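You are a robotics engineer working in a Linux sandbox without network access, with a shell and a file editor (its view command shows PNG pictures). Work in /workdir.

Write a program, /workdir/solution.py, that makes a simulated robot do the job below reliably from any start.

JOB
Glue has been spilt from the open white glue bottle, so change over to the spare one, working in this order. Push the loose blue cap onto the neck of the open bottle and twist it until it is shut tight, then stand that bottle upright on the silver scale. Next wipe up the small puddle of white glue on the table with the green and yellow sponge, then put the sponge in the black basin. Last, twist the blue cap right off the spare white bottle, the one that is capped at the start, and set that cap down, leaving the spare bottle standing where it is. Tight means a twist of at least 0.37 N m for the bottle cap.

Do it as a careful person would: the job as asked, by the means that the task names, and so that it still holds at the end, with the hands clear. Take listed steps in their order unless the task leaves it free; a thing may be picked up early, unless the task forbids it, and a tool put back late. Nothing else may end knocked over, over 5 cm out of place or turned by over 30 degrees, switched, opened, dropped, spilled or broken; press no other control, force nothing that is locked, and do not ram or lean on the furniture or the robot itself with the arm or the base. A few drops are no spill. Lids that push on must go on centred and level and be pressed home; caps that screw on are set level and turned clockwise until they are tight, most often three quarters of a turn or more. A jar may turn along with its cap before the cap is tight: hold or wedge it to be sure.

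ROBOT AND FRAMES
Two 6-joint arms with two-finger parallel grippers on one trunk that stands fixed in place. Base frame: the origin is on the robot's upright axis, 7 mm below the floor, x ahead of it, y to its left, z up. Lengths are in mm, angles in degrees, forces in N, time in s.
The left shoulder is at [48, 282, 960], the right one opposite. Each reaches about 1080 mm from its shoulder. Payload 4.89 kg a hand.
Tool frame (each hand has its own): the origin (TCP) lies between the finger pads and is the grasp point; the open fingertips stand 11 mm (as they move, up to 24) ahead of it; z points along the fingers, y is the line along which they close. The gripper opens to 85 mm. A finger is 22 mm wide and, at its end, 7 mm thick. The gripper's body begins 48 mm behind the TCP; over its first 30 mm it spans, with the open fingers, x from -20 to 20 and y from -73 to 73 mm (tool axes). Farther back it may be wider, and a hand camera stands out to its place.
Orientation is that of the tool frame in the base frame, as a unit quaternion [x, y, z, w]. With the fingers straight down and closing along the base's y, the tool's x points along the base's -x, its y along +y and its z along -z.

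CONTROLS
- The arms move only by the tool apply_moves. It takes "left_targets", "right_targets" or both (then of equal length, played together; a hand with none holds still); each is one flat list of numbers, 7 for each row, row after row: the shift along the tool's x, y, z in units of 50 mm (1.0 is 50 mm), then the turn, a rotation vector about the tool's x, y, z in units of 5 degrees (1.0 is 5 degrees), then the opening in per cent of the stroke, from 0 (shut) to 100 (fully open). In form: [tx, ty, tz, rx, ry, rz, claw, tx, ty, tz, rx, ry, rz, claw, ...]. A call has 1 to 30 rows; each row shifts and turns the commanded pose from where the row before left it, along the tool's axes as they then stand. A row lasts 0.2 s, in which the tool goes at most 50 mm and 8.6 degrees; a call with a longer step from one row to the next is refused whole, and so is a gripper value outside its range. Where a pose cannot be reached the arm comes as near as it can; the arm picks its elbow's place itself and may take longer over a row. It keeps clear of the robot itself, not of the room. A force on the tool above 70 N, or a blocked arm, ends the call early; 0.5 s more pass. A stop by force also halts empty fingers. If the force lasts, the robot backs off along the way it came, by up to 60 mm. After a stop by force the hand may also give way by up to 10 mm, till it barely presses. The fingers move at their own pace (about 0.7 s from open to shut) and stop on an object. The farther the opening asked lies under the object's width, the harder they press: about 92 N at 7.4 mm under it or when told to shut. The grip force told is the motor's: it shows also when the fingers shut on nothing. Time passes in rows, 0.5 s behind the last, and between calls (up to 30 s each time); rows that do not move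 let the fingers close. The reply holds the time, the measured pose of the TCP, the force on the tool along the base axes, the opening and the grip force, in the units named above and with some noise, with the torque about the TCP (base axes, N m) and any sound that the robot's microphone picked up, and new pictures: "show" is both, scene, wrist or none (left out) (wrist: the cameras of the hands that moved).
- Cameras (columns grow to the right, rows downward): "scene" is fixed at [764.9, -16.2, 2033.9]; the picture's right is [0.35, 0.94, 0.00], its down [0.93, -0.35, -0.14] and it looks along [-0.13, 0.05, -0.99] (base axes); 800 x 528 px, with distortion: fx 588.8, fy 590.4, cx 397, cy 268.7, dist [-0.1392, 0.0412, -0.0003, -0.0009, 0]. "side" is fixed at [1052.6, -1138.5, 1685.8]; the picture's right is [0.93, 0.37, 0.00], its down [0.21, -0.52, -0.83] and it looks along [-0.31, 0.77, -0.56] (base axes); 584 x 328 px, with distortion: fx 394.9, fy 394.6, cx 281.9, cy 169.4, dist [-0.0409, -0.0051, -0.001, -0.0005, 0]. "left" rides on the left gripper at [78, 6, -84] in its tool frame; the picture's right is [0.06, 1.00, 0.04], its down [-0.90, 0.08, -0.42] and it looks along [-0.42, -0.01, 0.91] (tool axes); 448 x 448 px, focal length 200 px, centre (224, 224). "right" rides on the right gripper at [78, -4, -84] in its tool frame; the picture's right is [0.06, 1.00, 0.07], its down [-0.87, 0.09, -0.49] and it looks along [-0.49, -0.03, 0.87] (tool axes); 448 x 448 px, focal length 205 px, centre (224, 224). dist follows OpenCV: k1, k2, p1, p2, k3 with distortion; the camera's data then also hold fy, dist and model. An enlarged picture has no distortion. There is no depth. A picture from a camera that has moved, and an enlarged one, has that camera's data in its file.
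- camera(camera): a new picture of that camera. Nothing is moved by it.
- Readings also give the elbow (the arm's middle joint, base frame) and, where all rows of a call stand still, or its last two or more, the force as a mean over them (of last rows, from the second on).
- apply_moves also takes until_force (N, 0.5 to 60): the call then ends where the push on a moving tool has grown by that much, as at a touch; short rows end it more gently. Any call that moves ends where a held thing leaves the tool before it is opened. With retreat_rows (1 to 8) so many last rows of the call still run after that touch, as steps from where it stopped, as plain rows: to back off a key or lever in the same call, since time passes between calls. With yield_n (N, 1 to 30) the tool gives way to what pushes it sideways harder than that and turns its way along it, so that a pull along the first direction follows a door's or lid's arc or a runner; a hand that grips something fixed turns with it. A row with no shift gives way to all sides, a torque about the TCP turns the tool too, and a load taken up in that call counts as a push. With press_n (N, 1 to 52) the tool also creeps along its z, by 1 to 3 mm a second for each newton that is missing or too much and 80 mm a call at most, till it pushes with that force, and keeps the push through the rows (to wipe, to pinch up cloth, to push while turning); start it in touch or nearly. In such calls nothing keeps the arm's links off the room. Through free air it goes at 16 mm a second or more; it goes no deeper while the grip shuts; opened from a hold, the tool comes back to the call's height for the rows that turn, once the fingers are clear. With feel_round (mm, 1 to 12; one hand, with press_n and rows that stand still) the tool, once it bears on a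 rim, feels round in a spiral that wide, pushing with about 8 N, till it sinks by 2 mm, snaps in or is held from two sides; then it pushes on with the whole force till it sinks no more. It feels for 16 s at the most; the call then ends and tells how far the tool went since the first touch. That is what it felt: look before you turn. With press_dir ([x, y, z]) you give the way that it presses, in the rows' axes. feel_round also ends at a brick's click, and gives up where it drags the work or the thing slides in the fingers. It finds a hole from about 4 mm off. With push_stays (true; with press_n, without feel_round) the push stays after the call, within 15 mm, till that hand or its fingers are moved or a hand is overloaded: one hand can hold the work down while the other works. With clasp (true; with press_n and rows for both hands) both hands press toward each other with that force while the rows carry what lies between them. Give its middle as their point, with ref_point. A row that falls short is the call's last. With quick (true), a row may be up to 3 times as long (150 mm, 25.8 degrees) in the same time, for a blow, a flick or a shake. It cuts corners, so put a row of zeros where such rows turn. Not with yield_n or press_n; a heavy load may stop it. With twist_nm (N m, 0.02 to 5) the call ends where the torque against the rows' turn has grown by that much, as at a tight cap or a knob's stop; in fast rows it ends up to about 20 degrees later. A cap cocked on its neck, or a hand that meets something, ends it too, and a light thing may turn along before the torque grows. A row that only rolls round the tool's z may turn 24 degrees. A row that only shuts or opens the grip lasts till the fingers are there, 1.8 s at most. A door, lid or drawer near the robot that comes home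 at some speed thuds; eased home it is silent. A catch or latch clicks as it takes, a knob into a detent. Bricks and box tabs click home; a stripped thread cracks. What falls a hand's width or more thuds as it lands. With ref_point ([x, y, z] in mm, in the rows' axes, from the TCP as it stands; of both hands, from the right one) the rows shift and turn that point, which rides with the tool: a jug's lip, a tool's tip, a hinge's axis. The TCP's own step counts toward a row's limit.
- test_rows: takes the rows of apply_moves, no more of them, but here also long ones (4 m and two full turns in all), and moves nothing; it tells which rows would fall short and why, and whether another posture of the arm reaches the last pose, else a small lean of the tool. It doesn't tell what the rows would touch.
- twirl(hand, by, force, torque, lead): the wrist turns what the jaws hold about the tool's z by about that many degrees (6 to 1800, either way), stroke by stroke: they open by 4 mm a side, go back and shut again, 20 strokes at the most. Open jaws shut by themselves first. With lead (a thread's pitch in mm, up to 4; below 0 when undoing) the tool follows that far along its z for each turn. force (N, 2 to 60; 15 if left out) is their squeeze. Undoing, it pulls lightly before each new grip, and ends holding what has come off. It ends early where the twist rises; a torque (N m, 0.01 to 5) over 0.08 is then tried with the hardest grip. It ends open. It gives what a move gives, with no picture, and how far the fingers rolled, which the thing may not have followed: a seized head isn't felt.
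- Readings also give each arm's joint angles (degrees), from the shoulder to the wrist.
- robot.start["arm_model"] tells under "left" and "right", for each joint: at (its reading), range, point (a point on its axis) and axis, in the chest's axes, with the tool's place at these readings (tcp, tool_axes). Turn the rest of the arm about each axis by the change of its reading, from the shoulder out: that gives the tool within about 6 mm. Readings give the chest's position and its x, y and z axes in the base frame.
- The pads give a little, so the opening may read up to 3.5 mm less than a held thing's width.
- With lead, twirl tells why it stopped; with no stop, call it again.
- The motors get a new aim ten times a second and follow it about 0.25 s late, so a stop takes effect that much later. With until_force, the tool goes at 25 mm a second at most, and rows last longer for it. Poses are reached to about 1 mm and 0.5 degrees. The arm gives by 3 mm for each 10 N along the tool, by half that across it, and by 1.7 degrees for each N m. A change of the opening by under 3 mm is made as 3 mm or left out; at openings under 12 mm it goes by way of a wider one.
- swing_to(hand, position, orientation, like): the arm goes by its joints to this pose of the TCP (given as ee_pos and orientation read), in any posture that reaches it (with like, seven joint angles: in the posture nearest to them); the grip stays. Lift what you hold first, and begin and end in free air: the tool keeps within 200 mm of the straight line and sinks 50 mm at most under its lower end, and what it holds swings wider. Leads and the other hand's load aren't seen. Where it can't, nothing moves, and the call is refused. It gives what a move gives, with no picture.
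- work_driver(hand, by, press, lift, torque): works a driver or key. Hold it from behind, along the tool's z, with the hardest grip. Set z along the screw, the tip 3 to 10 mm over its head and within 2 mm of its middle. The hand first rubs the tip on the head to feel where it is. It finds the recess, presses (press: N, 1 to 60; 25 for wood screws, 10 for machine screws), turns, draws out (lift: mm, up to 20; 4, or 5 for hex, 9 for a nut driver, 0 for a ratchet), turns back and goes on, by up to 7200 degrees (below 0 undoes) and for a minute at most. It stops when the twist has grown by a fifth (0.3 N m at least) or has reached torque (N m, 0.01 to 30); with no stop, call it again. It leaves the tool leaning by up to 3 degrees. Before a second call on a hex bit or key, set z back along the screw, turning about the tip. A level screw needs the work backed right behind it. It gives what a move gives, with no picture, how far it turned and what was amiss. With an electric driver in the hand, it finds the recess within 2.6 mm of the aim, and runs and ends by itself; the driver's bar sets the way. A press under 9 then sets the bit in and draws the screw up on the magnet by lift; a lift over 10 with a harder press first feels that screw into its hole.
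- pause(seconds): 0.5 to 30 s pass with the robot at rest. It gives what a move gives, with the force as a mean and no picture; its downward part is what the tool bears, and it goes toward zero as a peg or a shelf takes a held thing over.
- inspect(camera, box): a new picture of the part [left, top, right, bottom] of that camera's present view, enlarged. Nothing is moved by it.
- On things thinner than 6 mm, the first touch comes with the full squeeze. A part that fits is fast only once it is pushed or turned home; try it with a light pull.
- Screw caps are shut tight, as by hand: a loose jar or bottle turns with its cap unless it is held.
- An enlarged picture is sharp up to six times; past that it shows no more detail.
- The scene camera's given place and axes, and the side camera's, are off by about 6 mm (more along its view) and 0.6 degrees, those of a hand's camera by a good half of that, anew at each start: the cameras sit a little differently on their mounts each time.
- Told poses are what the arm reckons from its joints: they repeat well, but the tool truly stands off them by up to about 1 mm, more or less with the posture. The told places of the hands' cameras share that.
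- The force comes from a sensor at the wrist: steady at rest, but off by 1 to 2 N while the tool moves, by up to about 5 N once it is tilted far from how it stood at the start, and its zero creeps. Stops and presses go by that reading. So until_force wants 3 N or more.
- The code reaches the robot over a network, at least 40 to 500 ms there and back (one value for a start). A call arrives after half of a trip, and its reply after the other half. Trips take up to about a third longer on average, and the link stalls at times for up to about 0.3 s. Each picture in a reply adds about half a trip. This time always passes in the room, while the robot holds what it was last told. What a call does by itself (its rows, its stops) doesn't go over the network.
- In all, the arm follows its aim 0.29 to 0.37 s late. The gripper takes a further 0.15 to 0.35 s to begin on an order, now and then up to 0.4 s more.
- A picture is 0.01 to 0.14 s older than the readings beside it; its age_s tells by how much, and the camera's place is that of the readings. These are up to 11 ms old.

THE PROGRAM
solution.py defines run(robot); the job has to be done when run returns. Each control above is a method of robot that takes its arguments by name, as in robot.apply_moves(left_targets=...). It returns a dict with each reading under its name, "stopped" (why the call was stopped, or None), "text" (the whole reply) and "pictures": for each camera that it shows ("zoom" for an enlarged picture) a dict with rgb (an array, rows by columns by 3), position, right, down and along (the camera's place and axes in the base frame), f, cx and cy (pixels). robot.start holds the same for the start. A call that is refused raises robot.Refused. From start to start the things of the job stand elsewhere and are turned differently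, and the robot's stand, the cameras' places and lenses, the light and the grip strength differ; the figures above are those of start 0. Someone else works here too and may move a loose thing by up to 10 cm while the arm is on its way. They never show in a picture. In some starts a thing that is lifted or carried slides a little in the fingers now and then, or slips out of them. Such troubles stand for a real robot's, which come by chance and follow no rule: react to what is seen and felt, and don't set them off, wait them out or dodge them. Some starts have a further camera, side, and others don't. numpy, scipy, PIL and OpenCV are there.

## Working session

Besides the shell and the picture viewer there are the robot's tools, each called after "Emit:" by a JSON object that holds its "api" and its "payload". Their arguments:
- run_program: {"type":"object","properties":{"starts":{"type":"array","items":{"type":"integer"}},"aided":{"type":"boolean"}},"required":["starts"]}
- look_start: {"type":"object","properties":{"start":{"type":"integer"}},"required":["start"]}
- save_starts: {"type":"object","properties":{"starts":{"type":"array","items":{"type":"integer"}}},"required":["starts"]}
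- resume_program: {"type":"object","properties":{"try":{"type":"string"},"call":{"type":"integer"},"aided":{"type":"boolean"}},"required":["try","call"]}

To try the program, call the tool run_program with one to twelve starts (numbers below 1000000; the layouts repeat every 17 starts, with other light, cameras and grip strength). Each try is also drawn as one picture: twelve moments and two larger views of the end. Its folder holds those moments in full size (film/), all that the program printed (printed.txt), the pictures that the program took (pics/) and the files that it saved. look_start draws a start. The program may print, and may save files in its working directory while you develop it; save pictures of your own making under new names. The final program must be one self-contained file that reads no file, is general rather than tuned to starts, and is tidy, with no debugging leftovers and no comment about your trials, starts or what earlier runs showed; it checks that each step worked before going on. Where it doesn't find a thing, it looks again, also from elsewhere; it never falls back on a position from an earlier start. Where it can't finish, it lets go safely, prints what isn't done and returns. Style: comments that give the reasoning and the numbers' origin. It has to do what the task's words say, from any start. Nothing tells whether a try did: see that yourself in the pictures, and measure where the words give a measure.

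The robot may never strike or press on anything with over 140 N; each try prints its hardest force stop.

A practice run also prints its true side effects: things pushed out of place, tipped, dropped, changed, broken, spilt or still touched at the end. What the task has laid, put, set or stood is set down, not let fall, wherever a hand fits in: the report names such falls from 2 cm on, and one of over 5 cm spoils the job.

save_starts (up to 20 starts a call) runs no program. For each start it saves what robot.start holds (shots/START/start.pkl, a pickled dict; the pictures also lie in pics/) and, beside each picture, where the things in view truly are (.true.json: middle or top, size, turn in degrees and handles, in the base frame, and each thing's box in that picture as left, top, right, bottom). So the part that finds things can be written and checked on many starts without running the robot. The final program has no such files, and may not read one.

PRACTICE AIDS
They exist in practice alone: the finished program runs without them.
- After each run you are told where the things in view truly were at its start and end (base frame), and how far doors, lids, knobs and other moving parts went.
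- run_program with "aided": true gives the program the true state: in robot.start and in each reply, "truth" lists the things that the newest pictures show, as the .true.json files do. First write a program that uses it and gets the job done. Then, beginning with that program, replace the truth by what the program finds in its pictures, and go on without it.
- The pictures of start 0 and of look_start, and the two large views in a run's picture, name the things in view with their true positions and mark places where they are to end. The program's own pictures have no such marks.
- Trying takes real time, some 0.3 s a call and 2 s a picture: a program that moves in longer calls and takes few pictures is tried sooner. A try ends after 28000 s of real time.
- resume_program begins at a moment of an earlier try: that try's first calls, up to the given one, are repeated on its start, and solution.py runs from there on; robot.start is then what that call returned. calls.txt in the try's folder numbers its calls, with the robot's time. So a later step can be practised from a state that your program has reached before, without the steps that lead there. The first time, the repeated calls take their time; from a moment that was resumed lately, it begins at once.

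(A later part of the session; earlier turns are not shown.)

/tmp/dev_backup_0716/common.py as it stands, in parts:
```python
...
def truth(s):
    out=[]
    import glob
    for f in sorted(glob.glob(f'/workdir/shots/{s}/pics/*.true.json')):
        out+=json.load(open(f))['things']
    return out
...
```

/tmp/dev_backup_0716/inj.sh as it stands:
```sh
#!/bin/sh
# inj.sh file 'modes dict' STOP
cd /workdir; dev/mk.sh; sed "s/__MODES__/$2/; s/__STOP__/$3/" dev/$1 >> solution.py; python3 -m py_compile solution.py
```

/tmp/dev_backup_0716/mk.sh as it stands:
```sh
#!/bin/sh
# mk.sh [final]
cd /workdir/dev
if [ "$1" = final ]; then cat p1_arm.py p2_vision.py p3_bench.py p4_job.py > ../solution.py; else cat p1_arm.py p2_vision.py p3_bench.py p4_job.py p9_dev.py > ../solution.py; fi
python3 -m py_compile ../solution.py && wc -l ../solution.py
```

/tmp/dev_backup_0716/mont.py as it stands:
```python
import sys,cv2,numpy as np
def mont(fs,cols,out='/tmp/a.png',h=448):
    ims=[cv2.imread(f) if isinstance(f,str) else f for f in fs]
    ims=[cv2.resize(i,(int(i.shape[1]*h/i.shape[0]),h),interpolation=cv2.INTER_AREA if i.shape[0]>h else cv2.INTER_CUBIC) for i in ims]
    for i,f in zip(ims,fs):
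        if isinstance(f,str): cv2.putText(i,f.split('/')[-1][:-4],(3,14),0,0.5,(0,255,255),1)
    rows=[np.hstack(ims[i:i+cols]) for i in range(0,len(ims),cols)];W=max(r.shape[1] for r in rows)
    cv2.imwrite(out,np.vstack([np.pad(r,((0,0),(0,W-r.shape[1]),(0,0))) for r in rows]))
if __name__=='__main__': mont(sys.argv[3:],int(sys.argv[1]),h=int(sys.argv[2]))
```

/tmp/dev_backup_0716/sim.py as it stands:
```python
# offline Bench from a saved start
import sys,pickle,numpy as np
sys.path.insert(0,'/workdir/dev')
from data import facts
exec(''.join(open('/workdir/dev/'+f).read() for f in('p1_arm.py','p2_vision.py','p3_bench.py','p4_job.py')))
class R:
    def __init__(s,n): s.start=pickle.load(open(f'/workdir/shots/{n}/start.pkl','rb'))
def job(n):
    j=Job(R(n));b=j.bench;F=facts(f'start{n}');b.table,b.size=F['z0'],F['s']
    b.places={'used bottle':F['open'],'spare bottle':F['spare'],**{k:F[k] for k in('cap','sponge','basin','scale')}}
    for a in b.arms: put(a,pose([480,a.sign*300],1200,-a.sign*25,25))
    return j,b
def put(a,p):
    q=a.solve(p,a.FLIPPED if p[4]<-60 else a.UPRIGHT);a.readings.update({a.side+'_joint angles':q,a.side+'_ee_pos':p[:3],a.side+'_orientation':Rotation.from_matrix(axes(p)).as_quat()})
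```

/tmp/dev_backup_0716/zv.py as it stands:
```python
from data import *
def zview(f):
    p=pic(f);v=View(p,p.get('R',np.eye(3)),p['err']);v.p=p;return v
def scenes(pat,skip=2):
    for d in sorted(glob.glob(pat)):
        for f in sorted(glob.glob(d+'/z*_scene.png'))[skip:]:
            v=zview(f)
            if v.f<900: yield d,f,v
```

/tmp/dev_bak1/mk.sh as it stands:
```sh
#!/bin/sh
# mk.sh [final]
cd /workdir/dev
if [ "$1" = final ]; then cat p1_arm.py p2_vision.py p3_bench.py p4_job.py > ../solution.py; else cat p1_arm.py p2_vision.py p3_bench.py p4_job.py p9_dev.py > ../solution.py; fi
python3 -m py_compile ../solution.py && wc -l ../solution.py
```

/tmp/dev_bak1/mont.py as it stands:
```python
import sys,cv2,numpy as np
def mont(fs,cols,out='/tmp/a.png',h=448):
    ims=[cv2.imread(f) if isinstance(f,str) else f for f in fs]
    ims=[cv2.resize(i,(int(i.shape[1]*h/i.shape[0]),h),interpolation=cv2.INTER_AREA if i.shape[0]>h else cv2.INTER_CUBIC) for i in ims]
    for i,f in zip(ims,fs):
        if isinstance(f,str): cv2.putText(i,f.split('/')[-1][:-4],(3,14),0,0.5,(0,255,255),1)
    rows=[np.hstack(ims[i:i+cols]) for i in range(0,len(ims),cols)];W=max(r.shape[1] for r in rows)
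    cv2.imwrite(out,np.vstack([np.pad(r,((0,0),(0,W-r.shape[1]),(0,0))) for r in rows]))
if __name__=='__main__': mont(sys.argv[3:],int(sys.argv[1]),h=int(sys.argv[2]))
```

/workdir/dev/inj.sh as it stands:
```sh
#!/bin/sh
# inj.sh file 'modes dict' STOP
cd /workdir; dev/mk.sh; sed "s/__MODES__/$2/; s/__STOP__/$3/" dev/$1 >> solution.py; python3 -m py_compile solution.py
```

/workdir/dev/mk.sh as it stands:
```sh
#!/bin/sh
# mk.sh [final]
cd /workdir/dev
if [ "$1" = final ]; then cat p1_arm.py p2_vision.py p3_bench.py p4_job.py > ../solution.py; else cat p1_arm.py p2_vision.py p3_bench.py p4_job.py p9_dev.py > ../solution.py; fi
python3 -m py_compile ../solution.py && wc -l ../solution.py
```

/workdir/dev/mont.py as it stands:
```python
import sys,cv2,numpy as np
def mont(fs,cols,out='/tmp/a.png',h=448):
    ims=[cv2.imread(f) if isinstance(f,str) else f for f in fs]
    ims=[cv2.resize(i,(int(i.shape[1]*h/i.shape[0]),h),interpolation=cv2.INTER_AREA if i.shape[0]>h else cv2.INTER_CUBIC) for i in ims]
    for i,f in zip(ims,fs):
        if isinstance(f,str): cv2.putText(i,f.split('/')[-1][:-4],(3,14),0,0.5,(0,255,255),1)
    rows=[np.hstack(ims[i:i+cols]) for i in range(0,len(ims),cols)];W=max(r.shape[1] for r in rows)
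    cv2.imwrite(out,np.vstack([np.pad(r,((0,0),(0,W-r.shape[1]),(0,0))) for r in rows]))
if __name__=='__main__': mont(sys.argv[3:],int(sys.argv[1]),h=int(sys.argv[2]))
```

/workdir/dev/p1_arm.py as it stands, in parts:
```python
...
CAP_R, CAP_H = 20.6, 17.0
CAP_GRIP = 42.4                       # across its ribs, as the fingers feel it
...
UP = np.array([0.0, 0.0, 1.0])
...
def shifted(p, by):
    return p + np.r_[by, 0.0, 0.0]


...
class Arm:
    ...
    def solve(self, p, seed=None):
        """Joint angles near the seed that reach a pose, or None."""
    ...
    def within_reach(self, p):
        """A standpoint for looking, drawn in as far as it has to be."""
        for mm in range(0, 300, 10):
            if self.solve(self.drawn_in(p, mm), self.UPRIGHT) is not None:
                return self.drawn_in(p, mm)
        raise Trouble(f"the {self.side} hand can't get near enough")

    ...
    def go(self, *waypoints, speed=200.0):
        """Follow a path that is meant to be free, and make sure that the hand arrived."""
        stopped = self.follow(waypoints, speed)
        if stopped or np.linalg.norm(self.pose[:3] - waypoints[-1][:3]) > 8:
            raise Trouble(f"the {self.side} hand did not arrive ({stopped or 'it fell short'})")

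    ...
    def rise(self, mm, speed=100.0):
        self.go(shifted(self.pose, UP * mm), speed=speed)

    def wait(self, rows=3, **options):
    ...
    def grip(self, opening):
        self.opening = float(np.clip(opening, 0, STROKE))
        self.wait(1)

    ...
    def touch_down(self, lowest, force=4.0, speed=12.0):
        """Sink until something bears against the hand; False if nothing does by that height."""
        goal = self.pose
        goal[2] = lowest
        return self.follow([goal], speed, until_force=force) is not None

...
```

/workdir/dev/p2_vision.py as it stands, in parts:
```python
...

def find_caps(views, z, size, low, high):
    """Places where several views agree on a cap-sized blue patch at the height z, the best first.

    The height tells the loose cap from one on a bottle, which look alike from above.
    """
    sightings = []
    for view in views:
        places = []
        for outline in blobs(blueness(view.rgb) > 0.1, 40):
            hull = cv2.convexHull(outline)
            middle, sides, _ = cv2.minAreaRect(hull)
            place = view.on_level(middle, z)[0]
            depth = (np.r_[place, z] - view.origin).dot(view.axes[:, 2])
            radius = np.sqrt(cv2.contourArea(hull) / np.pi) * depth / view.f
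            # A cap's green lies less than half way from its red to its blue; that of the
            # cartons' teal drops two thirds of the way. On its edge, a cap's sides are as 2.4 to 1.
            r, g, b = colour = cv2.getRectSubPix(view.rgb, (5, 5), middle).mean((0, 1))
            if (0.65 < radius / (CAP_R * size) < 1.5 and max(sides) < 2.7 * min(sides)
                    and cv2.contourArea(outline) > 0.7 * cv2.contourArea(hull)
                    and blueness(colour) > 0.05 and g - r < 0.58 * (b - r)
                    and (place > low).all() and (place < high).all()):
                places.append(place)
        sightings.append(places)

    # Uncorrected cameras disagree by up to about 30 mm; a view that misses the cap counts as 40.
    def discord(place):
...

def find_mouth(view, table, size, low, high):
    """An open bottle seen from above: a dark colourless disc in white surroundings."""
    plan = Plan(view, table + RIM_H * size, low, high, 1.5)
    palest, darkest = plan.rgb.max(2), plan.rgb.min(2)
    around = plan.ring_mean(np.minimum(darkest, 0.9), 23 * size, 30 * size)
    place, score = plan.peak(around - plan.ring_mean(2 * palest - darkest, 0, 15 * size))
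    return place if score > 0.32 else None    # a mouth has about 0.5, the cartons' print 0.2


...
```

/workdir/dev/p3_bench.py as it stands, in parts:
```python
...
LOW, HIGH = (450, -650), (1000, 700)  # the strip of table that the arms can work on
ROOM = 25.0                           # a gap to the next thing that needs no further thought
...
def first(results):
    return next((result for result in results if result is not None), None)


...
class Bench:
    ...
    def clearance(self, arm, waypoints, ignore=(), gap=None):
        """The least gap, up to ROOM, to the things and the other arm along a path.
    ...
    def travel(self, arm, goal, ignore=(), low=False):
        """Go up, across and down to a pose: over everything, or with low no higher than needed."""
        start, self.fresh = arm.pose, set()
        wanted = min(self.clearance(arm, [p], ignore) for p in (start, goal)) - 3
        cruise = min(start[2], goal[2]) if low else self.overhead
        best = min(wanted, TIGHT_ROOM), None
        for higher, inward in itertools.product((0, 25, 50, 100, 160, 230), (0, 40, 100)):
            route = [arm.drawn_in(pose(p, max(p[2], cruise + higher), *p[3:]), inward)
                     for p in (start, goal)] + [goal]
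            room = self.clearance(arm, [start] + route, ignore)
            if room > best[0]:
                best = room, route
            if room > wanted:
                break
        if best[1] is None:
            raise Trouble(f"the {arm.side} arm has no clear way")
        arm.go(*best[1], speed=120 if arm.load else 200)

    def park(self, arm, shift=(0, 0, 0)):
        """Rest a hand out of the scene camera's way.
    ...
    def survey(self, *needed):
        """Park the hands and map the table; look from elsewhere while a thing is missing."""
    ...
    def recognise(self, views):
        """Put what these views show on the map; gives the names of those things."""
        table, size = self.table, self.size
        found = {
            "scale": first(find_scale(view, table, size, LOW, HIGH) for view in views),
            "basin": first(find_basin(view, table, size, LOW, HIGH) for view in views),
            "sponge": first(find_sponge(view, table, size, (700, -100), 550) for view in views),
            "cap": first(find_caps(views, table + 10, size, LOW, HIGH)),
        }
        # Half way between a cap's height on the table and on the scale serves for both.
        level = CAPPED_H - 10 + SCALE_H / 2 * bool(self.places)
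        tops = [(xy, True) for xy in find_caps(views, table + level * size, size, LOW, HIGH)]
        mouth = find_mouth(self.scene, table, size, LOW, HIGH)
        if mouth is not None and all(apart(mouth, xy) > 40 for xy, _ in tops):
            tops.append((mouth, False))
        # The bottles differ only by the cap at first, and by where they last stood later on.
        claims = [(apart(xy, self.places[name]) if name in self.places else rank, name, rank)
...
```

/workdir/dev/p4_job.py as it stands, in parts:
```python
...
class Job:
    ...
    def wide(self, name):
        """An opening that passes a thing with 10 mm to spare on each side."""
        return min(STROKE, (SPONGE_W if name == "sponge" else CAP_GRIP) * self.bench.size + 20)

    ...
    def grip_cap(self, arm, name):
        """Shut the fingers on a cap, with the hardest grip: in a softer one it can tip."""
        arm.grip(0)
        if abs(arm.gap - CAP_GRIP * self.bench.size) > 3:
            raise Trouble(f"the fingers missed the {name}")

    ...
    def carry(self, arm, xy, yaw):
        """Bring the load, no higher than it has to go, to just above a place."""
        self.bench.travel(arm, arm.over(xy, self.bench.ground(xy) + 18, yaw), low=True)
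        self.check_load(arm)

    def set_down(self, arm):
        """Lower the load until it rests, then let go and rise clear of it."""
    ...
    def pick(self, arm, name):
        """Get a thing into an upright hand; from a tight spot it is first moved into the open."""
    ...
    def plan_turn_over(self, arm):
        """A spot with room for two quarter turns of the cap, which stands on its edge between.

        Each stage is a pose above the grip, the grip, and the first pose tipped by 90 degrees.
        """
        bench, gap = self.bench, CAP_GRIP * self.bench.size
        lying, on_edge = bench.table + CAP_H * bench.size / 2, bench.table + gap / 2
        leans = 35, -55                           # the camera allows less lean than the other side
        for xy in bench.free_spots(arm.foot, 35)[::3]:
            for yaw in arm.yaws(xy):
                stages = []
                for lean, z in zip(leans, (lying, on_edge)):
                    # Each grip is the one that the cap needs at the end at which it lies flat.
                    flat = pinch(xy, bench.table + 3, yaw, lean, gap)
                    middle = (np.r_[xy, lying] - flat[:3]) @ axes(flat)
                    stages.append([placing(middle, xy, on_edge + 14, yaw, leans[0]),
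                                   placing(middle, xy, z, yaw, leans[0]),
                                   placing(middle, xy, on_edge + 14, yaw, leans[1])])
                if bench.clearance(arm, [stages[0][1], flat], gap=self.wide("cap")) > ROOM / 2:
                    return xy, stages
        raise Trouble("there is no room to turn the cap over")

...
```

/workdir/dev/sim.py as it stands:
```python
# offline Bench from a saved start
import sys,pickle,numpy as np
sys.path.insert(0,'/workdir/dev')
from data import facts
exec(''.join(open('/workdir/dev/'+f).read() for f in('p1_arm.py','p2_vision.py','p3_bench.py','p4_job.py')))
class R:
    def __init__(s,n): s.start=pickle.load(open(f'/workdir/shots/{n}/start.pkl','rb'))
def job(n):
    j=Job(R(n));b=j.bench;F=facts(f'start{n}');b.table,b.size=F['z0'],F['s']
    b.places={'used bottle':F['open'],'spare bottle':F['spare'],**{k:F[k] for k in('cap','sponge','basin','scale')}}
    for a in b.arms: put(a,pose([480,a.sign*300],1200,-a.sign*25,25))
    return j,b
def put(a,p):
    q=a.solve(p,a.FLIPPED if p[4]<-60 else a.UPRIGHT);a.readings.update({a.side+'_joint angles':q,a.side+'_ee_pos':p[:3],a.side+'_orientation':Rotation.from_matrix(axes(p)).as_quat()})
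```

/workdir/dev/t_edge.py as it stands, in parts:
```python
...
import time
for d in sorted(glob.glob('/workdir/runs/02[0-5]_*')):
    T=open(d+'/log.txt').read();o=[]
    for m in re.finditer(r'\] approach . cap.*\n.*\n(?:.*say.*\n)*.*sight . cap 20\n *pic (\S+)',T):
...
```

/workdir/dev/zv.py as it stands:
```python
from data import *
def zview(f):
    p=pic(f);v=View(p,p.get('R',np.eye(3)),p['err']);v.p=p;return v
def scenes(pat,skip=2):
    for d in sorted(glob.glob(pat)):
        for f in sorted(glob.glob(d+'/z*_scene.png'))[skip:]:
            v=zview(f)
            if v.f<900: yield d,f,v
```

```bash
cd /workdir/dev && cat > t_asp.py <<'E'
from zv import *
import re,os
src=open('p2_vision.py').read();i=src.index('def find_caps');exec(src[i:src.index('def find_mouth')].replace('find_caps','old_caps').replace('2.7 *','1.9 *'))
n=0
for d in sorted(glob.glob('/workdir/runs/018_*')+glob.glob('/workdir/runs/02[0-5]_*')):
    T=open(d+'/log.txt').read()
    for m in re.finditer(r'pic (\S+_scene)\n *pic (\S+_left)\n *pic (\S+_right)',re.sub(r' *truth.*\n','',T)):
        V=[zview(f'{d}/{k}.png') for k in m.groups()];z,s=V[0].p['table'],V[0].p['size']
        if z is None or V[0].f>900: continue
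        for h in(10,184.5*s,194.5*s):
            a,b=[np.array(f(V,z+h,s,(450,-650),(1000,700))) for f in(old_caps,find_caps)];n+=1
            if a.shape!=b.shape or (len(a) and np.abs(a-b).max()>12): print(d[-11:],m[1],int(h),a.tolist(),b.round().tolist())
print(n)
E
python3 t_asp.py; cd ..; dev/mk.sh
```

```text
018_start35 z107_scene 197 [[808.1413053698644, -63.93591005583845], [776.0368820397986, 409.7363372499876]] [[788.0, 412.0], [808.0, -64.0]]
018_start35 z125_scene 197 [[808.1413053698644, -63.93591005583845], [776.0368820397986, 409.7363372499876]] [[808.0, -64.0], [788.0, 412.0]]
018_start45 z103_scene 188 [[767.2212066807958, -75.67008319685755], [737.9622961336509, 424.01677875188193]] [[767.0, -76.0], [755.0, 424.0]]
018_start45 z173_scene 188 [[767.2212066807958, -75.67008319685755], [737.9622961336509, 424.01677875188193]] [[767.0, -76.0], [757.0, 424.0]]
018_start45 z210_scene 188 [[737.9622961336509, 424.01677875188193]] [[756.0, 423.0]]
/023_start1 z221_scene 194 [[810.7015037157367, -64.32794871975887], [777.2848565436669, 411.3434500109456]] [[793.0, 410.0], [811.0, -64.0]]
/023_start1 z292_scene 194 [[793.4481360447442, -56.24398449170326], [777.2848565436669, 411.3434500109456]] [[793.0, -56.0], [793.0, 410.0]]
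/023_start1 z328_scene 194 [[776.678896002928, 410.6748718399461]] [[792.0, 410.0]]
/023_start1 z363_scene 194 [[777.2848565436669, 411.3434500109456]] [[793.0, 410.0]]
025_start62 z177_scene 181 [[767.5943917677047, -76.59106253890678], [751.3582831650007, 423.7398439266374]] [[768.0, -77.0], [779.0, 425.0]]
025_start62 z177_scene 191 [[768.6907558185336, -75.22463729014709], [752.0430519524284, 421.95396221205226]] [[757.0, 431.0], [769.0, -75.0]]
025_start62 z294_scene 181 [[766.4479997057751, -76.6661940729793], [751.3582831650007, 423.7398439266374]] [[766.0, -77.0], [779.0, 425.0]]
025_start62 z294_scene 191 [[768.6907558185336, -75.22463729014709], [752.0430519524284, 421.95396221205226]] [[752.0, 422.0], [769.0, -75.0]]
025_start62 z330_scene 181 [[751.3582831650007, 423.7398439266374]] [[780.0, 426.0]]
025_start65 z115_scene 10 [] [[566.0, 269.0]]
025_start65 z127_scene 10 [] [[566.0, 268.0]]
025_start65 z141_scene 10 [] [[566.0, 269.0]]
025_start65 z167_scene 10 [] [[592.0, 269.0]]
025_start65 z175_scene 10 [] [[566.0, 269.0]]
025_start65 z181_scene 10 [] [[566.0, 269.0]]
741
1751 ../solution.py
```

Emit:
{"api": "run_program", "payload": {"starts": [106,103], "aided": true}}

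```text
start 106: the program ran to its end; ended at 406 s after 225 calls; force stops 0; side effects: none; picture: runs/028_start106/film.png
truly, at the start (base frame, mm): glue bottle middle [814.0, 275.0, 902.0], turned 107.0 degrees; kitchen scale pan top [739.0, 486.0, 825.0], turned -86.0 degrees; sponge middle [668.0, -61.0, 823.0]; black basin top [741.0, -299.0, 810.0], turned -92.0 degrees; glue bottle middle [798.0, -15.0, 902.0], turned 161.0 degrees; bottle cap middle [637.0, 306.0, 815.0], turned -133.0 degrees; kitchen scale tare button middle [632.0, 418.0, 827.0], slid to -0.0 (shut 0.0, open 2.0); bottle cap middle [798.0, -15.0, 992.0], turned 161.0 degrees
truly, at the end (base frame, mm): glue bottle middle [740.0, 487.0, 921.0], turned 106.0 degrees; kitchen scale pan top [739.0, 486.0, 825.0], turned -86.0 degrees; sponge middle [759.0, -293.0, 828.0]; black basin top [741.0, -299.0, 810.0], turned -92.0 degrees; glue bottle middle [799.0, -14.0, 902.0], turned 161.0 degrees; bottle cap middle [740.0, 487.0, 1011.0], turned 125.0 degrees; kitchen scale tare button middle [632.0, 418.0, 827.0], slid to -0.0 (shut 0.0, open 2.0); basin middle [741.0, -299.0, 876.0], turned -92.0 degrees
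truly, parts that move: kitchen scale tare button slides from 0 (shut) to 2 (open) mm: -0 at the start, -0 to -0 on the way, -0 at the end; outer dust flap turns from 0 (shut) to 90 (open) degrees: 0 at the start, 0 to 0 on the way, -0 at the end; tuck flap turns from 0 (shut) to 90 (open) degrees: 0 at the start, 0 to 0 on the way, 0 at the end; tuck flap turns from 0 (shut) to 90 (open) degrees: 0 at the start, 0 to 0 on the way, 0 at the end; outer side panel turns from 180 (shut) to 90 (open) degrees: 180 at the start, 180 to 180.1 on the way, 180 at the end; lid panel turns from 0 (shut) to -90 (open) degrees: 0.2 at the start, 0.2 to 0.2 on the way, 0.2 at the end; lid panel turns from 0 (shut) to -90 (open) degrees: 0.1 at the start, 0.1 to 0.1 on the way, 0.1 at the end; lid panel turns from 0 (shut) to -90 (open) degrees: 0.1 at the start, 0.1 to 0.1 on the way, 0.1 at the end
Done: find the things
Done: cap the open bottle
Done: stand it on the scale
Done: wipe up the glue
Done: put the sponge in the basin
Done: take the spare bottle's cap off and set it down
t 405.1 calls 225 cpu 9

start 103: the program ran to its end; ended at 414 s after 228 calls; force stops 0; side effects: none; picture: runs/028_start103/film.png
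truly, at the start (base frame, mm): glue bottle middle [740.0, 214.0, 912.0], turned -93.0 degrees; kitchen scale pan top [773.0, 408.0, 835.0], turned -80.0 degrees; sponge middle [693.0, -99.0, 833.0]; black basin top [709.0, -346.0, 819.0], turned -84.0 degrees; glue bottle middle [809.0, -71.0, 912.0], turned -71.0 degrees; bottle cap middle [636.0, 249.0, 824.0], turned -123.0 degrees; kitchen scale tare button middle [673.0, 329.0, 836.0], slid to -0.0 (shut 0.0, open 2.0); bottle cap middle [809.0, -71.0, 1003.0], turned -71.0 degrees
truly, at the end (base frame, mm): glue bottle middle [778.0, 408.0, 931.0], turned -93.0 degrees; kitchen scale pan top [773.0, 408.0, 835.0], turned -80.0 degrees; sponge middle [718.0, -343.0, 838.0]; black basin top [709.0, -346.0, 819.0], turned -84.0 degrees; glue bottle middle [809.0, -71.0, 912.0], turned -71.0 degrees; bottle cap middle [778.0, 408.0, 1022.0], turned -175.0 degrees; basin middle [709.0, -346.0, 886.0], turned -84.0 degrees; kitchen scale tare button middle [673.0, 329.0, 836.0], slid to -0.0 (shut 0.0, open 2.0); crumpled tissue middle [654.0, -418.0, 832.0], turned -84.0 degrees
truly, parts that move: kitchen scale tare button slides from 0 (shut) to 2 (open) mm: -0 at the start, -0 to -0 on the way, -0 at the end; tuck flap turns from 0 (shut) to 90 (open) degrees: 0 at the start, 0 to 0 on the way, 0 at the end; tuck flap turns from 0 (shut) to 90 (open) degrees: 0 at the start, 0 to 0 on the way, 0 at the end; tuck flap turns from 0 (shut) to 90 (open) degrees: 0 at the start, 0 to 0 on the way, 0 at the end; outer dust flap turns from 0 (shut) to 90 (open) degrees: 0 at the start, 0 to 0 on the way, -0 at the end; lid panel turns from 0 (shut) to -90 (open) degrees: 0.2 at the start, 0.2 to 0.2 on the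 way, 0.2 at the end; lid panel turns from 0 (shut) to -90 (open) degrees: 0.1 at the start, 0.1 to 0.1 on the way, 0.1 at the end; lid panel turns from 0 (shut) to -90 (open) degrees: 0 at the start, 0 to 0 on the way, 0 at the end
Done: find the things
Done: cap the open bottle
Done: stand it on the scale
Done: wipe up the glue
Done: put the sponge in the basin
Done: take the spare bottle's cap off and set it down
t 412.9 calls 228 cpu 9
```

Emit:
{"api": "resume_program", "payload": {"try": "026_start106", "call": 92, "aided": true}}

```text
start 106: the program ran to its end; ended at 160 s after 2 calls; force stops 0; side effects: sponge was laid on the spill, not wiped over it; picture: runs/029_start106/film.png
truly, at the start (base frame, mm): glue bottle middle [814.0, 275.0, 902.0], turned 107.0 degrees; kitchen scale pan top [739.0, 486.0, 825.0], turned -86.0 degrees; sponge middle [668.0, -61.0, 823.0]; black basin top [741.0, -299.0, 810.0], turned -92.0 degrees; glue bottle middle [798.0, -15.0, 902.0], turned 161.0 degrees; bottle cap middle [637.0, 306.0, 815.0], turned -133.0 degrees; kitchen scale tare button middle [632.0, 418.0, 827.0], slid to -0.0 (shut 0.0, open 2.0); bottle cap middle [798.0, -15.0, 992.0], turned 161.0 degrees
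truly, at the end (base frame, mm): glue bottle middle [815.0, 276.0, 902.0], turned 107.0 degrees; kitchen scale pan top [739.0, 486.0, 825.0], turned -86.0 degrees; sponge middle [668.0, -61.0, 823.0]; black basin top [741.0, -299.0, 810.0], turned -92.0 degrees; glue bottle middle [798.0, -15.0, 902.0], turned 161.0 degrees; kitchen scale tare button middle [632.0, 418.0, 827.0], slid to -0.0 (shut 0.0, open 2.0); bottle cap middle [655.0, 322.0, 815.0], turned -131.0 degrees; basin middle [741.0, -299.0, 876.0], turned -92.0 degrees
truly, parts that move: kitchen scale tare button slides from 0 (shut) to 2 (open) mm: -0 at the start, -0 to -0 on the way, -0 at the end; outer dust flap turns from 0 (shut) to 90 (open) degrees: 0 at the start, 0 to 0 on the way, 0 at the end; tuck flap turns from 0 (shut) to 90 (open) degrees: 0 at the start, 0 to 0 on the way, 0 at the end; tuck flap turns from 0 (shut) to 90 (open) degrees: 0 at the start, 0 to 0 on the way, 0 at the end; tuck flap turns from 0 (shut) to 90 (open) degrees: 0 at the start, 0 to 0 on the way, 0 at the end; outer side panel turns from 180 (shut) to 90 (open) degrees: 180 at the start, 180 to 180.1 on the way, 180 at the end; lid panel turns from 0 (shut) to -90 (open) degrees: 0 at the start, 0 to 0 on the way, 0 at the end; lid panel turns from 0 (shut) to -90 (open) degrees: 0.2 at the start, 0.2 to 0.2 on the way, 0.2 at the end
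Traceback (most recent call last):
  File "solution.py", line 1747, in run
    try: _run(robot)
         ~~~~^^^^^^^
  File "solution.py", line 1680, in run
    step()
    ~~~~^^
  File "solution.py", line 1708, in w
    r=fn(*a,**k)
  File "solution.py", line 1062, in gauge
    self.survey(used, spare)
    ~~~~~~~~~~~^^^^^^^^^^^^^
  File "solution.py", line 1708, in w
    r=fn(*a,**k)
  File "solution.py", line 910, in survey
    views = [self.look_down()]
             ~~~~~~~~~~~~~~^^
  File "solution.py", line 900, in look_down
    self.scene = self.look(None, (720, 20, 800), (220, 600, 0))
                 ~~~~~~~~~^^^^^^^^^^^^^^^^^^^^^^^^^^^^^^^^^^^^^
  File "solution.py", line 887, in look
    told = self.robot.start["pictures"][camera]
           ~~~~~~~~~~~~~~~~~~~~~~~~~~~~^^^^^^^^
KeyError: 'scene'

t 160.4 calls 2 cpu 0
```

```bash
cd /workdir && python3 - <<'E'
import sys; sys.path.insert(0,'dev'); from ed import *
sub(V," On its edge, a cap's sides are as 2.4 to 1.","")
sub(V,"max(sides) < 2.7 * min(sides)","max(sides) < oblong * min(sides)")
sub(V,"def find_caps(views, z, size, low, high):","def find_caps(views, z, size, low, high, oblong=1.9):")
sub(V,'''    The height tells the loose cap from one on a bottle, which look alike from above.
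''','''    The height tells the loose cap from one on a bottle, which look alike from above. oblong is
    the most by which the patch may be longer than wide.
''')
sub(B,'''            "cap": first(find_caps(views, table + 10, size, LOW, HIGH)),
''','''            # Should it stand on its edge, it looks 2.4 times as long as wide.
            "cap": first(find_caps(views, table + 10, size, LOW, HIGH, oblong=2.7)),
''')
E
cat > dev/inj_edge.py <<'E'

_sb=Job.shut_bottle
def _edge(self):
    if not _st.get('edge'):
        _st['edge']=1;arm,bench=self.left,self.bench;size=bench.size
        bench.survey('cap');self.pick(arm,'cap');xy,stages=self.plan_turn_over(arm)
        self.carry(arm,xy,stages[0][0][3]);self.set_down(arm);arm.grip(CAP_GRIP*size+10)
        bench.travel(arm,stages[0][0],['cap']);above,grip,turned=stages[0]
        arm.go(above,grip,speed=60);self.grip_cap(arm,'cap');arm.go(above,turned,speed=60)
        arm.touch_down(turned[2]-35);arm.grip(CAP_GRIP*size+10);arm.rise(50);bench.park(arm);arm.grip(85)
        print('INJECT cap on edge at',xy)
    _sb(self)
    if __STOP__: print('capped');raise SystemError
Job.shut_bottle=_edge
E
dev/inj.sh inj_edge.py 0 True; grep -A2 "] wait R.*press_n\|] wait 6 press_n" runs/028_start10[36]/log.txt | grep "= p" | cut -c1-150 | awk 'NR%4==1'; grep -h "= cap w" runs/028*/log.txt
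```

```text
1753 ../solution.py
runs/028_start103/log.txt-   = p[673.5 140.7 856.2   0.1   0.2] F[-1.4  0.7  5.8] Mz -0.01 gap 43.7 ff 8.1 t 229.3
runs/028_start103/log.txt-   = p[673.7 115.3 856.   -0.3   0.5] F[-0.2  0.5  5. ] Mz -0.01 gap 44.0 ff 7.6 t 266.7
runs/028_start103/log.txt-   = p[673.4   5.3 855.8  -0.   -0.1] F[-0.8 -0.6  5.2] Mz -0.01 gap 44.0 ff 8.0 t 312.4
runs/028_start106/log.txt-   = p[668.4  84.8 847.9 -20.    0.2] F[-1.  -0.2  5.4] Mz 0.0 gap 41.2 ff 8.5 t 247.8
runs/028_start106/log.txt-   = p[706.5 188.8 847.6 -20.3  -0.1] F[-0.1 -0.2  5.6] Mz 0.0 gap 41.2 ff 8.4 t 292.8
   = cap w42.5 f[-0.5  0.  26.6]
   = cap w42.0 f[-0.9 -0.  25.2]
```

Emit:
{"api": "run_program", "payload": {"starts": [106,104,110], "aided": true}}

```text
start 106: the program ran to its end; ended at 343 s after 181 calls; force stops 0; side effects: sponge was laid on the spill, not wiped over it; picture: runs/030_start106/film.png
truly, at the start (base frame, mm): glue bottle middle [814.0, 275.0, 902.0], turned 107.0 degrees; kitchen scale pan top [739.0, 486.0, 825.0], turned -86.0 degrees; sponge middle [668.0, -61.0, 823.0]; black basin top [741.0, -299.0, 810.0], turned -92.0 degrees; glue bottle middle [798.0, -15.0, 902.0], turned 161.0 degrees; bottle cap middle [637.0, 306.0, 815.0], turned -133.0 degrees; kitchen scale tare button middle [632.0, 418.0, 827.0], slid to -0.0 (shut 0.0, open 2.0); bottle cap middle [798.0, -15.0, 992.0], turned 161.0 degrees
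truly, at the end (base frame, mm): glue bottle middle [814.0, 275.0, 902.0], turned 109.0 degrees; kitchen scale pan top [739.0, 486.0, 825.0], turned -86.0 degrees; sponge middle [668.0, -61.0, 823.0]; black basin top [741.0, -299.0, 810.0], turned -92.0 degrees; glue bottle middle [798.0, -15.0, 902.0], turned 161.0 degrees; bottle cap middle [814.0, 275.0, 992.0], turned -135.0 degrees; outer dust flap middle [905.0, 355.0, 808.0], turned to 0.0 degrees (shut 0.0, open 90.0); bottle cap middle [798.0, -15.0, 992.0], turned 161.0 degrees; outer side panel middle [978.0, 330.0, 808.0], turned to 180.0 degrees (shut 180.0, open 90.0); tuck flap middle [885.0, 80.0, 818.0], turned to 0.0 degrees (shut 0.0, open 90.0); tuck flap middle [889.0, 77.0, 820.0], turned to 0.0 degrees (shut 0.0, open 90.0); kitchen scale tare button middle [632.0, 418.0, 827.0], slid to -0.0 (shut 0.0, open 2.0); kitchen scale middle [720.0, 484.0, 816.0], turned -86.0 degrees; lid panel middle [949.0, 86.0, 818.0], turned to 0.2 degrees (shut 0.0, open -90.0); lid panel middle [953.0, 83.0, 820.0], turned to 0.1 degrees (shut 0.0, open -90.0); lid panel middle [957.0, 82.0, 817.0], turned to 0.1 degrees (shut 0.0, open -90.0)
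truly, parts that move: kitchen scale tare button slides from 0 (shut) to 2 (open) mm: -0 at the start, -0 to -0 on the way, -0 at the end; outer dust flap turns from 0 (shut) to 90 (open) degrees: 0 at the start, 0 to 0 on the way, 0 at the end; tuck flap turns from 0 (shut) to 90 (open) degrees: 0 at the start, 0 to 0 on the way, 0 at the end; tuck flap turns from 0 (shut) to 90 (open) degrees: 0 at the start, 0 to 0 on the way, 0 at the end; outer side panel turns from 180 (shut) to 90 (open) degrees: 180 at the start, 180 to 180 on the way, 180 at the end; lid panel turns from 0 (shut) to -90 (open) degrees: 0.2 at the start, 0.2 to 0.2 on the way, 0.2 at the end; lid panel turns from 0 (shut) to -90 (open) degrees: 0.1 at the start, 0.1 to 0.1 on the way, 0.1 at the end; lid panel turns from 0 (shut) to -90 (open) degrees: 0.1 at the start, 0.1 to 0.1 on the way, 0.1 at the end
Done: find the things
INJECT cap on edge at [702. 334.]
Trying to cap the open bottle: the cap stood on its edge
capped
t 342.9 calls 181 cpu 8

start 104: the program ran to its end; ended at 386 s after 180 calls; force stops 0; side effects: sponge was laid on the spill, not wiped over it; picture: runs/030_start104/film.png
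truly, at the start (base frame, mm): glue bottle middle [690.0, 164.0, 801.0], turned 87.0 degrees; kitchen scale pan top [740.0, 312.0, 735.0], turned -101.0 degrees; sponge middle [578.0, -70.0, 733.0]; black basin top [642.0, -331.0, 721.0], turned -94.0 degrees; glue bottle middle [709.0, -101.0, 801.0], turned 80.0 degrees; bottle cap middle [709.0, -101.0, 880.0], turned 80.0 degrees; basin middle [642.0, -331.0, 778.0], turned -94.0 degrees; crumpled tissue middle [584.0, -385.0, 732.0], turned -94.0 degrees; kitchen scale tare button middle [635.0, 279.0, 735.0], slid to -0.0 (shut 0.0, open 2.0); bottle cap middle [611.0, 209.0, 725.0], turned -95.0 degrees; glue tub middle [843.0, -370.0, 750.0], turned -91.0 degrees; outer dust flap middle [879.0, -253.0, 728.0], turned to -0.0 degrees (shut 0.0, open 90.0); kitchen scale middle [724.0, 315.0, 726.0], turned -101.0 degrees; outer dust flap middle [885.0, -255.0, 729.0], turned to -0.0 degrees (shut 0.0, open 90.0); glue brush middle [870.0, -513.0, 803.0], turned -69.0 degrees
truly, at the end (base frame, mm): glue bottle middle [691.0, 164.0, 801.0], turned 88.0 degrees; kitchen scale pan top [740.0, 312.0, 735.0], turned -101.0 degrees; sponge middle [578.0, -70.0, 733.0]; black basin top [642.0, -331.0, 721.0], turned -94.0 degrees; glue bottle middle [709.0, -101.0, 801.0], turned 80.0 degrees; bottle cap middle [691.0, 164.0, 880.0], turned -45.0 degrees; kitchen scale tare button middle [635.0, 279.0, 735.0], slid to -0.0 (shut 0.0, open 2.0); kitchen scale middle [724.0, 315.0, 726.0], turned -101.0 degrees; bottle cap middle [709.0, -101.0, 880.0], turned 80.0 degrees; outer dust flap middle [869.0, 234.0, 719.0], turned to 0.0 degrees (shut 0.0, open 90.0); tuck flap middle [811.0, -9.0, 728.0], turned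 to 0.0 degrees (shut 0.0, open 90.0); tuck flap middle [814.0, -12.0, 729.0], turned to 0.0 degrees (shut 0.0, open 90.0); lid panel middle [867.0, -11.0, 728.0], turned to 0.2 degrees (shut 0.0, open -90.0); lid panel middle [870.0, -13.0, 729.0], turned to 0.1 degrees (shut 0.0, open -90.0); lid panel middle [874.0, -14.0, 727.0], turned to 0.1 degrees (shut 0.0, open -90.0); outer side panel middle [935.0, 218.0, 719.0], turned to 180.0 degrees (shut 180.0, open 90.0)
truly, parts that move: kitchen scale tare button slides from 0 (shut) to 2 (open) mm: -0 at the start, -0 to -0 on the way, -0 at the end; outer dust flap turns from 0 (shut) to 90 (open) degrees: -0 at the start, -0 to -0 on the way, -0 at the end; outer dust flap turns from 0 (shut) to 90 (open) degrees: -0 at the start, -0 to -0 on the way, -0 at the end; outer dust flap turns from 0 (shut) to 90 (open) degrees: 0 at the start, 0 to 0 on the way, 0 at the end; tuck flap turns from 0 (shut) to 90 (open) degrees: 0 at the start, 0 to 0 on the way, 0 at the end; tuck flap turns from 0 (shut) to 90 (open) degrees: 0 at the start, 0 to 0 on the way, 0 at the end; tuck flap turns from 0 (shut) to 90 (open) degrees: 0.1 at the start, 0.1 to 0.1 on the way, 0.1 at the end; lid panel turns from 0 (shut) to -90 (open) degrees: 0.2 at the start, 0.2 to 0.2 on the way, 0.2 at the end
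Done: find the things
INJECT cap on edge at [810. 166.]
Trying to cap the open bottle: the cap stood on its edge
capped
t 385.8 calls 180 cpu 9

start 110: the program ran to its end; ended at 152 s after 93 calls; force stops 0; side effects: sponge was laid on the spill, not wiped over it; picture: runs/030_start110/film.png
truly, at the start (base frame, mm): glue bottle middle [757.0, 46.0, 910.0], turned -96.0 degrees; kitchen scale pan top [747.0, 389.0, 835.0], turned -110.0 degrees; sponge middle [604.0, -76.0, 833.0]; black basin top [659.0, -381.0, 819.0], turned -74.0 degrees; glue bottle middle [746.0, -67.0, 910.0], turned 170.0 degrees; bottle cap middle [746.0, -67.0, 1000.0], turned 170.0 degrees; bottle cap middle [640.0, 237.0, 824.0], turned -112.0 degrees; kitchen scale tare button middle [623.0, 372.0, 836.0], slid to -0.0 (shut 0.0, open 2.0)
truly, at the end (base frame, mm): glue bottle middle [757.0, 46.0, 910.0], turned -96.0 degrees; kitchen scale pan top [747.0, 389.0, 835.0], turned -110.0 degrees; sponge middle [604.0, -76.0, 833.0]; black basin top [659.0, -381.0, 819.0], turned -74.0 degrees; glue bottle middle [746.0, -67.0, 910.0], turned 170.0 degrees; bottle cap middle [688.0, 200.0, 837.0], turned -95.0 degrees; kitchen scale tare button middle [623.0, 372.0, 836.0], slid to -0.0 (shut 0.0, open 2.0); kitchen scale middle [729.0, 396.0, 825.0], turned -110.0 degrees; tuck flap middle [846.0, -13.0, 827.0], turned to 0.0 degrees (shut 0.0, open 90.0); bottle cap middle [746.0, -67.0, 1000.0], turned 170.0 degrees; tuck flap middle [849.0, -16.0, 829.0], turned to 0.0 degrees (shut 0.0, open 90.0); outer dust flap middle [963.0, 267.0, 817.0], turned to 0.0 degrees (shut 0.0, open 90.0); lid panel middle [909.0, -15.0, 828.0], turned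 to 0.2 degrees (shut 0.0, open -90.0); lid panel middle [913.0, -17.0, 829.0], turned to 0.1 degrees (shut 0.0, open -90.0); outer side panel middle [1028.0, 226.0, 817.0], turned to 180.0 degrees (shut 180.0, open 90.0); front panel middle [1011.0, -20.0, 829.0], turned to 180.1 degrees (shut 180.0, open 0.0)
truly, parts that move: kitchen scale tare button slides from 0 (shut) to 2 (open) mm: -0 at the start, -0 to -0 on the way, -0 at the end; tuck flap turns from 0 (shut) to 90 (open) degrees: 0 at the start, 0 to 0 on the way, 0 at the end; tuck flap turns from 0 (shut) to 90 (open) degrees: 0 at the start, 0 to 0 on the way, 0 at the end; lid panel turns from 0 (shut) to -90 (open) degrees: 0.2 at the start, 0.2 to 0.2 on the way, 0.2 at the end; lid panel turns from 0 (shut) to -90 (open) degrees: 0.1 at the start, 0.1 to 0.1 on the way, 0.1 at the end; lid panel turns from 0 (shut) to -90 (open) degrees: 0.1 at the start, 0.1 to 0.1 on the way, 0.1 at the end; front panel turns from 180 (shut) to 0 (open) degrees: 180.1 at the start, 180.1 to 180.1 on the way, 180.1 at the end; outer dust flap turns from 0 (shut) to 90 (open) degrees: 0 at the start, 0 to 0 on the way, 0 at the end
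Done: find the things
Trying to cap the open bottle: the left hand did not arrive (it fell short)
Letting go: the left hand did not arrive (it fell short)
Trying to cap the open bottle: the left arm has no clear way
Letting go: the left hand did not arrive (it fell short)
Trying to cap the open bottle: the left arm has no clear way
Letting go: the left hand did not arrive (it fell short)
Trying to cap the open bottle: the left arm has no clear way
Letting go: the left hand did not arrive (it fell short)
Trying to cap the open bottle: the left arm has no clear way
Letting go: the left hand did not arrive (it fell short)
Trying to cap the open bottle: the left arm has no clear way
Letting go: the left hand did not arrive (it fell short)
Not done: cap the open bottle; stand it on the scale; wipe up the glue; put the sponge in the basin; take the spare bottle's cap off and set it down
t 151.4 calls 93 cpu 4
```

```bash
cd /workdir && sed -n '/] plan_turn_over/,$p' runs/030_start110/log.txt | grep -v truth | cut -c1-210 | sed -n '14,42p'; grep -c "" runs/030_start110/log.txt; sed -n '/] topple_cap/,/] recover/p' runs/030_start104/log.txt | tail -14 | cut -c1-160
```

```text
   = p[691.5 201.3 841.5  -4.2   0.1] F[-0.1  0.1  1. ] Mz 0.02 gap 62.1 ff 0.1 t 112.6
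  = p[691.5 201.3 841.5  -4.2   0.1] F[-0.1  0.1  1. ] Mz 0.02 gap 62.1 ff 0.1 t 112.6
[67] grip 51.9
 [67] wait 1
  = p[690.8 201.8 891.4  -4.2   0.1] F[ 0.  -0.1 -0.2] Mz 0.0 gap 51.8 ff 0.1 t 115.3
 = p[690.8 201.8 891.4  -4.2   0.1] F[ 0.  -0.1 -0.2] Mz 0.0 gap 51.8 ff 0.1 t 115.3
[68] travel L [682.5 202.5 870.   -4.1  35. ] (cap)
[70] grip_cap L cap
 [70] grip 0
  [70] wait 1
   = p[682.7 202.7 844.   -4.   35.2] F[0.9 1.6 0.4] Mz -0.06 gap 41.9 ff 34.8 t 123.7
  = p[682.7 202.7 844.   -4.   35.2] F[0.9 1.6 0.4] Mz -0.06 gap 41.9 ff 34.8 t 123.7
[72] touch_down 823.5
   say: stopped in row 8 (left hand): the force on the tool changed by as much as was asked
 -> True
 = p[707.8 200.7 845.6  -4.5 -54.8] F[-0.3 -2.6  2.9] Mz -0.37 gap 41.9 ff 35.1 t 130.6
[73] grip 51.9
 [73] wait 1
  = p[707.8 200.7 845.6  -4.5 -54.8] F[-0.2 -2.3  2.6] Mz -0.31 gap 51.8 ff 0.0 t 132.1
 = p[707.8 200.7 845.6  -4.5 -54.8] F[-0.2 -2.3  2.6] Mz -0.31 gap 51.8 ff 0.0 t 132.1
  say: left hand out of reach, approached as far as the arm can: row 1 (row 1: joint 3 at its end (1 is at the shoulder); short by 9.0 mm and 0.0 degrees)
[75] recover
 [75] holds L
  -> False
 [75] holds R
  -> False
 [75] let_go L
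  [75] grip 51.9
   [75] wait 1
320
      truth[174] bottle cap [691.0, 164.0, 880.0] -45.0 0
   = p[ 691.2  163.8  898.4 -135.8   -0.1] F[-0.4  0.1 -0.2] Mz 0.0 gap 57.7 ff 0.1 t 372.2
  = p[ 691.2  163.8  898.4 -135.8   -0.1] F[-0.4  0.1 -0.2] Mz 0.0 gap 57.7 ff 0.1 t 372.2
 [175] sight L used bottle 20
  pic z176_left
  -> [690.9 163.7]
 [176] release_bottle R
  [176] grip 85.0
   [176] wait 1
    = p[688.7 161.5 805.1 224.  -82.2] F[-3.1 -3.2 -1.8] Mz 0.03 gap 85.0 ff 0.1 t 375.8
   = p[688.7 161.5 805.1 224.  -82.2] F[-3.1 -3.2 -1.8] Mz 0.03 gap 85.0 ff 0.1 t 375.8
  [178] travel R [ 540.  -220.  1039.3  205.   -82. ]
  [179] swing [ 490. -300. 1230.   20.   33.] (10,0,0,85,85,90,10)
   = p[ 489.9 -300.4 1230.6   20.    32.9] F[ 0.4 -0.9  0.3] Mz 0.06 gap 85.0 ff 0.1 t 385.8
```

```bash
cd /workdir && python3 dev/mont.py 2 400 runs/030_start110/film/10_*.png runs/030_start110/film/11_*.png
```

```text
(no output)
```

View /tmp/a.png

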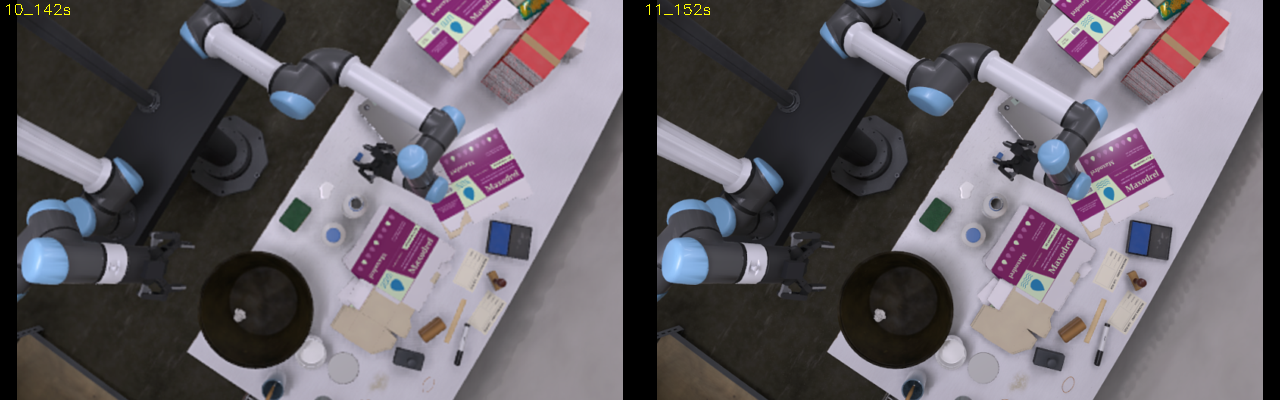

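```bash
cd /workdir && python3 - <<'E'
import sys; sys.path.insert(0,'dev'); from ed import *
sub(A,'''        self.go(shifted(self.pose, UP * mm), speed=speed)
''','''        """Go straight up; near full stretch, draw in once the fingers have cleared a cap."""
        path = [shifted(self.pose, UP * mm)]
        if self.solve(path[0]) is None:
            path = [shifted(self.pose, UP * min(mm, CAP_H)), self.within_reach(path[0])]
        self.go(*path, speed=speed)
''')
sub(A,'"""A standpoint for looking, drawn in as far as it has to be."""','"""A pose, drawn in as far as it has to be."""')
sub(B,'''        start, self.fresh = arm.pose, set()
''','''        start = arm.pose if arm.flipped else arm.within_reach(arm.pose)
        self.fresh = set()
''')
sub(J,'''                if bench.clearance(arm, [stages[0][1], flat], gap=self.wide("cap")) > ROOM / 2:
''','''                sweep = [stages[0][1], flat, shifted(flat, UP * 40)]
                if bench.clearance(arm, sweep, gap=self.wide("cap")) > ROOM / 2:
''')
E
dev/inj.sh inj_edge.py 0 True; cat dev/rnd.py | head -50
```

```text
1759 ../solution.py
# feasibility of the plans on shuffled layouts
import sys,numpy as np,collections
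from multiprocessing import Pool
from sim import *
PUD={1:(672,80),2:(636,46),3:(606,-6),4:(680,122),5:(654,46),6:(616,102),7:(642,-26),8:(650,52),9:(604,74),10:(632,66),11:(648,62),12:(684,-8),13:(656,124),14:(650,26),15:(660,118),16:(694,56)}
FS={n:facts(f'start{n}') for n in PUD}
KEY={'used bottle':'open','spare bottle':'spare','cap':'cap','sponge':'sponge','basin':'basin','scale':'scale'}
def layout(seed):
    rg=np.random.default_rng(seed);n=seed if seed in PUD else rg.choice(list(PUD));j,b=job(n);b.places['puddle']=np.array(PUD[n],float)
    if seed in PUD: return j,b
    while 1:
        for k,f in KEY.items():
            m=rg.choice(list(PUD));p=FS[m][f].copy();p[:2]=(p[:2]-PUD[m])*(b.size/FS[m]['s'])**.6+PUD[n]+rg.normal(0,14,2)
            if k=='sponge': p[2]=rg.uniform(-90,90)
            b.places[k]=p
        ok=True;names=list(b.places)
        for a,c in itertools.combinations(names,2):
            A=b.obstacles(set(names)-{a});C=b.obstacles(set(names)-{c})
            g=(np.linalg.norm(A[:,None,:2]-C[None,:,:2],axis=2)-A[:,None,3]-C[None,:,3]).min()
            ok&=g>(10 if 'puddle' in(a,c) else 20)
        if ok: return j,b
def setload(j,arm,name,goal):
    put(arm,goal);rise,arm.rise=arm.rise,lambda *a,**k:0;j.check_load=lambda a:0
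    arm.readings[arm.side+'_finger_gap']=42*j.bench.size
    j.lift(arm,name,np.r_[j.bench.places[name][:2],j.bench.table],0)
def home(a): put(a,pose([490,a.sign*300],1230,-a.sign*20,33));a.load=None
def grab(j,arm,name,h,w):
    b=j.bench
    return first(b.plan_descent(arm,j.grips(arm,name,h,w,lean),j.wide(name),[name]) for lean in(0,15,-15,30,-30))
def test(seed):
    j,b=layout(seed);L,R,s=b.left,b.right,b.size;bad=[];P=b.places;P0={k:np.round(v) for k,v in P.items()}
    if not j.can_work(L,'used bottle',P['used bottle']): bad.append('used_L' if j.can_work(R,'used bottle',P['used bottle']) else 'used_none')
    if R.solve(pose(P['spare bottle'],b.table+CAPPED_H*s+54,R.outward(P['spare bottle'])),R.UPRIGHT) is None: bad.append('feel')
    g=grab(j,L,'cap',3,CAP_GRIP*s)
    if g is None or g[4]: bad.append('cap_none' if g is None else 'cap_lean')
    del P['cap']
    g=grab(j,L,'used bottle',(CAPPED_H-CAP_H)*s+3,CAP_GRIP*s)
    if g is None or g[4]: bad.append('bottle_none' if g is None else 'bottle_lean')
    if g is not None:
        setload(j,L,'used bottle',g)
        if b.clearance(L,[L.over(j.pan(),b.table+70,g[3])])<0: bad.append('pan')
        home(L)
    P['used bottle']=j.pan()
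    g=grab(j,R,'sponge',.4*SPONGE_H*s,.65*SPONGE_W*s)
    if g is None or g[4]: bad.append('sponge_none' if g is None else 'sponge_lean')
    if g is not None and not g[4]:
        setload(j,R,'sponge',g)
        tr=lambda yaw,a,mm:R.over(P['puddle']+(heading(yaw)*a+heading(yaw+90)*mm)*s,b.table,yaw)
        if not any(b.clearance(R,[tr(y,a,-75),tr(y,a,75)],['puddle'])>5 for a in(0,-16,16) for y in sorted(range(-120,121,10),key=abs)): bad.append('wipe')
        if b.clearance(R,[R.over(P['basin'],b.table+4,R.outward(P['basin']))])<5: bad.append('basin')
```

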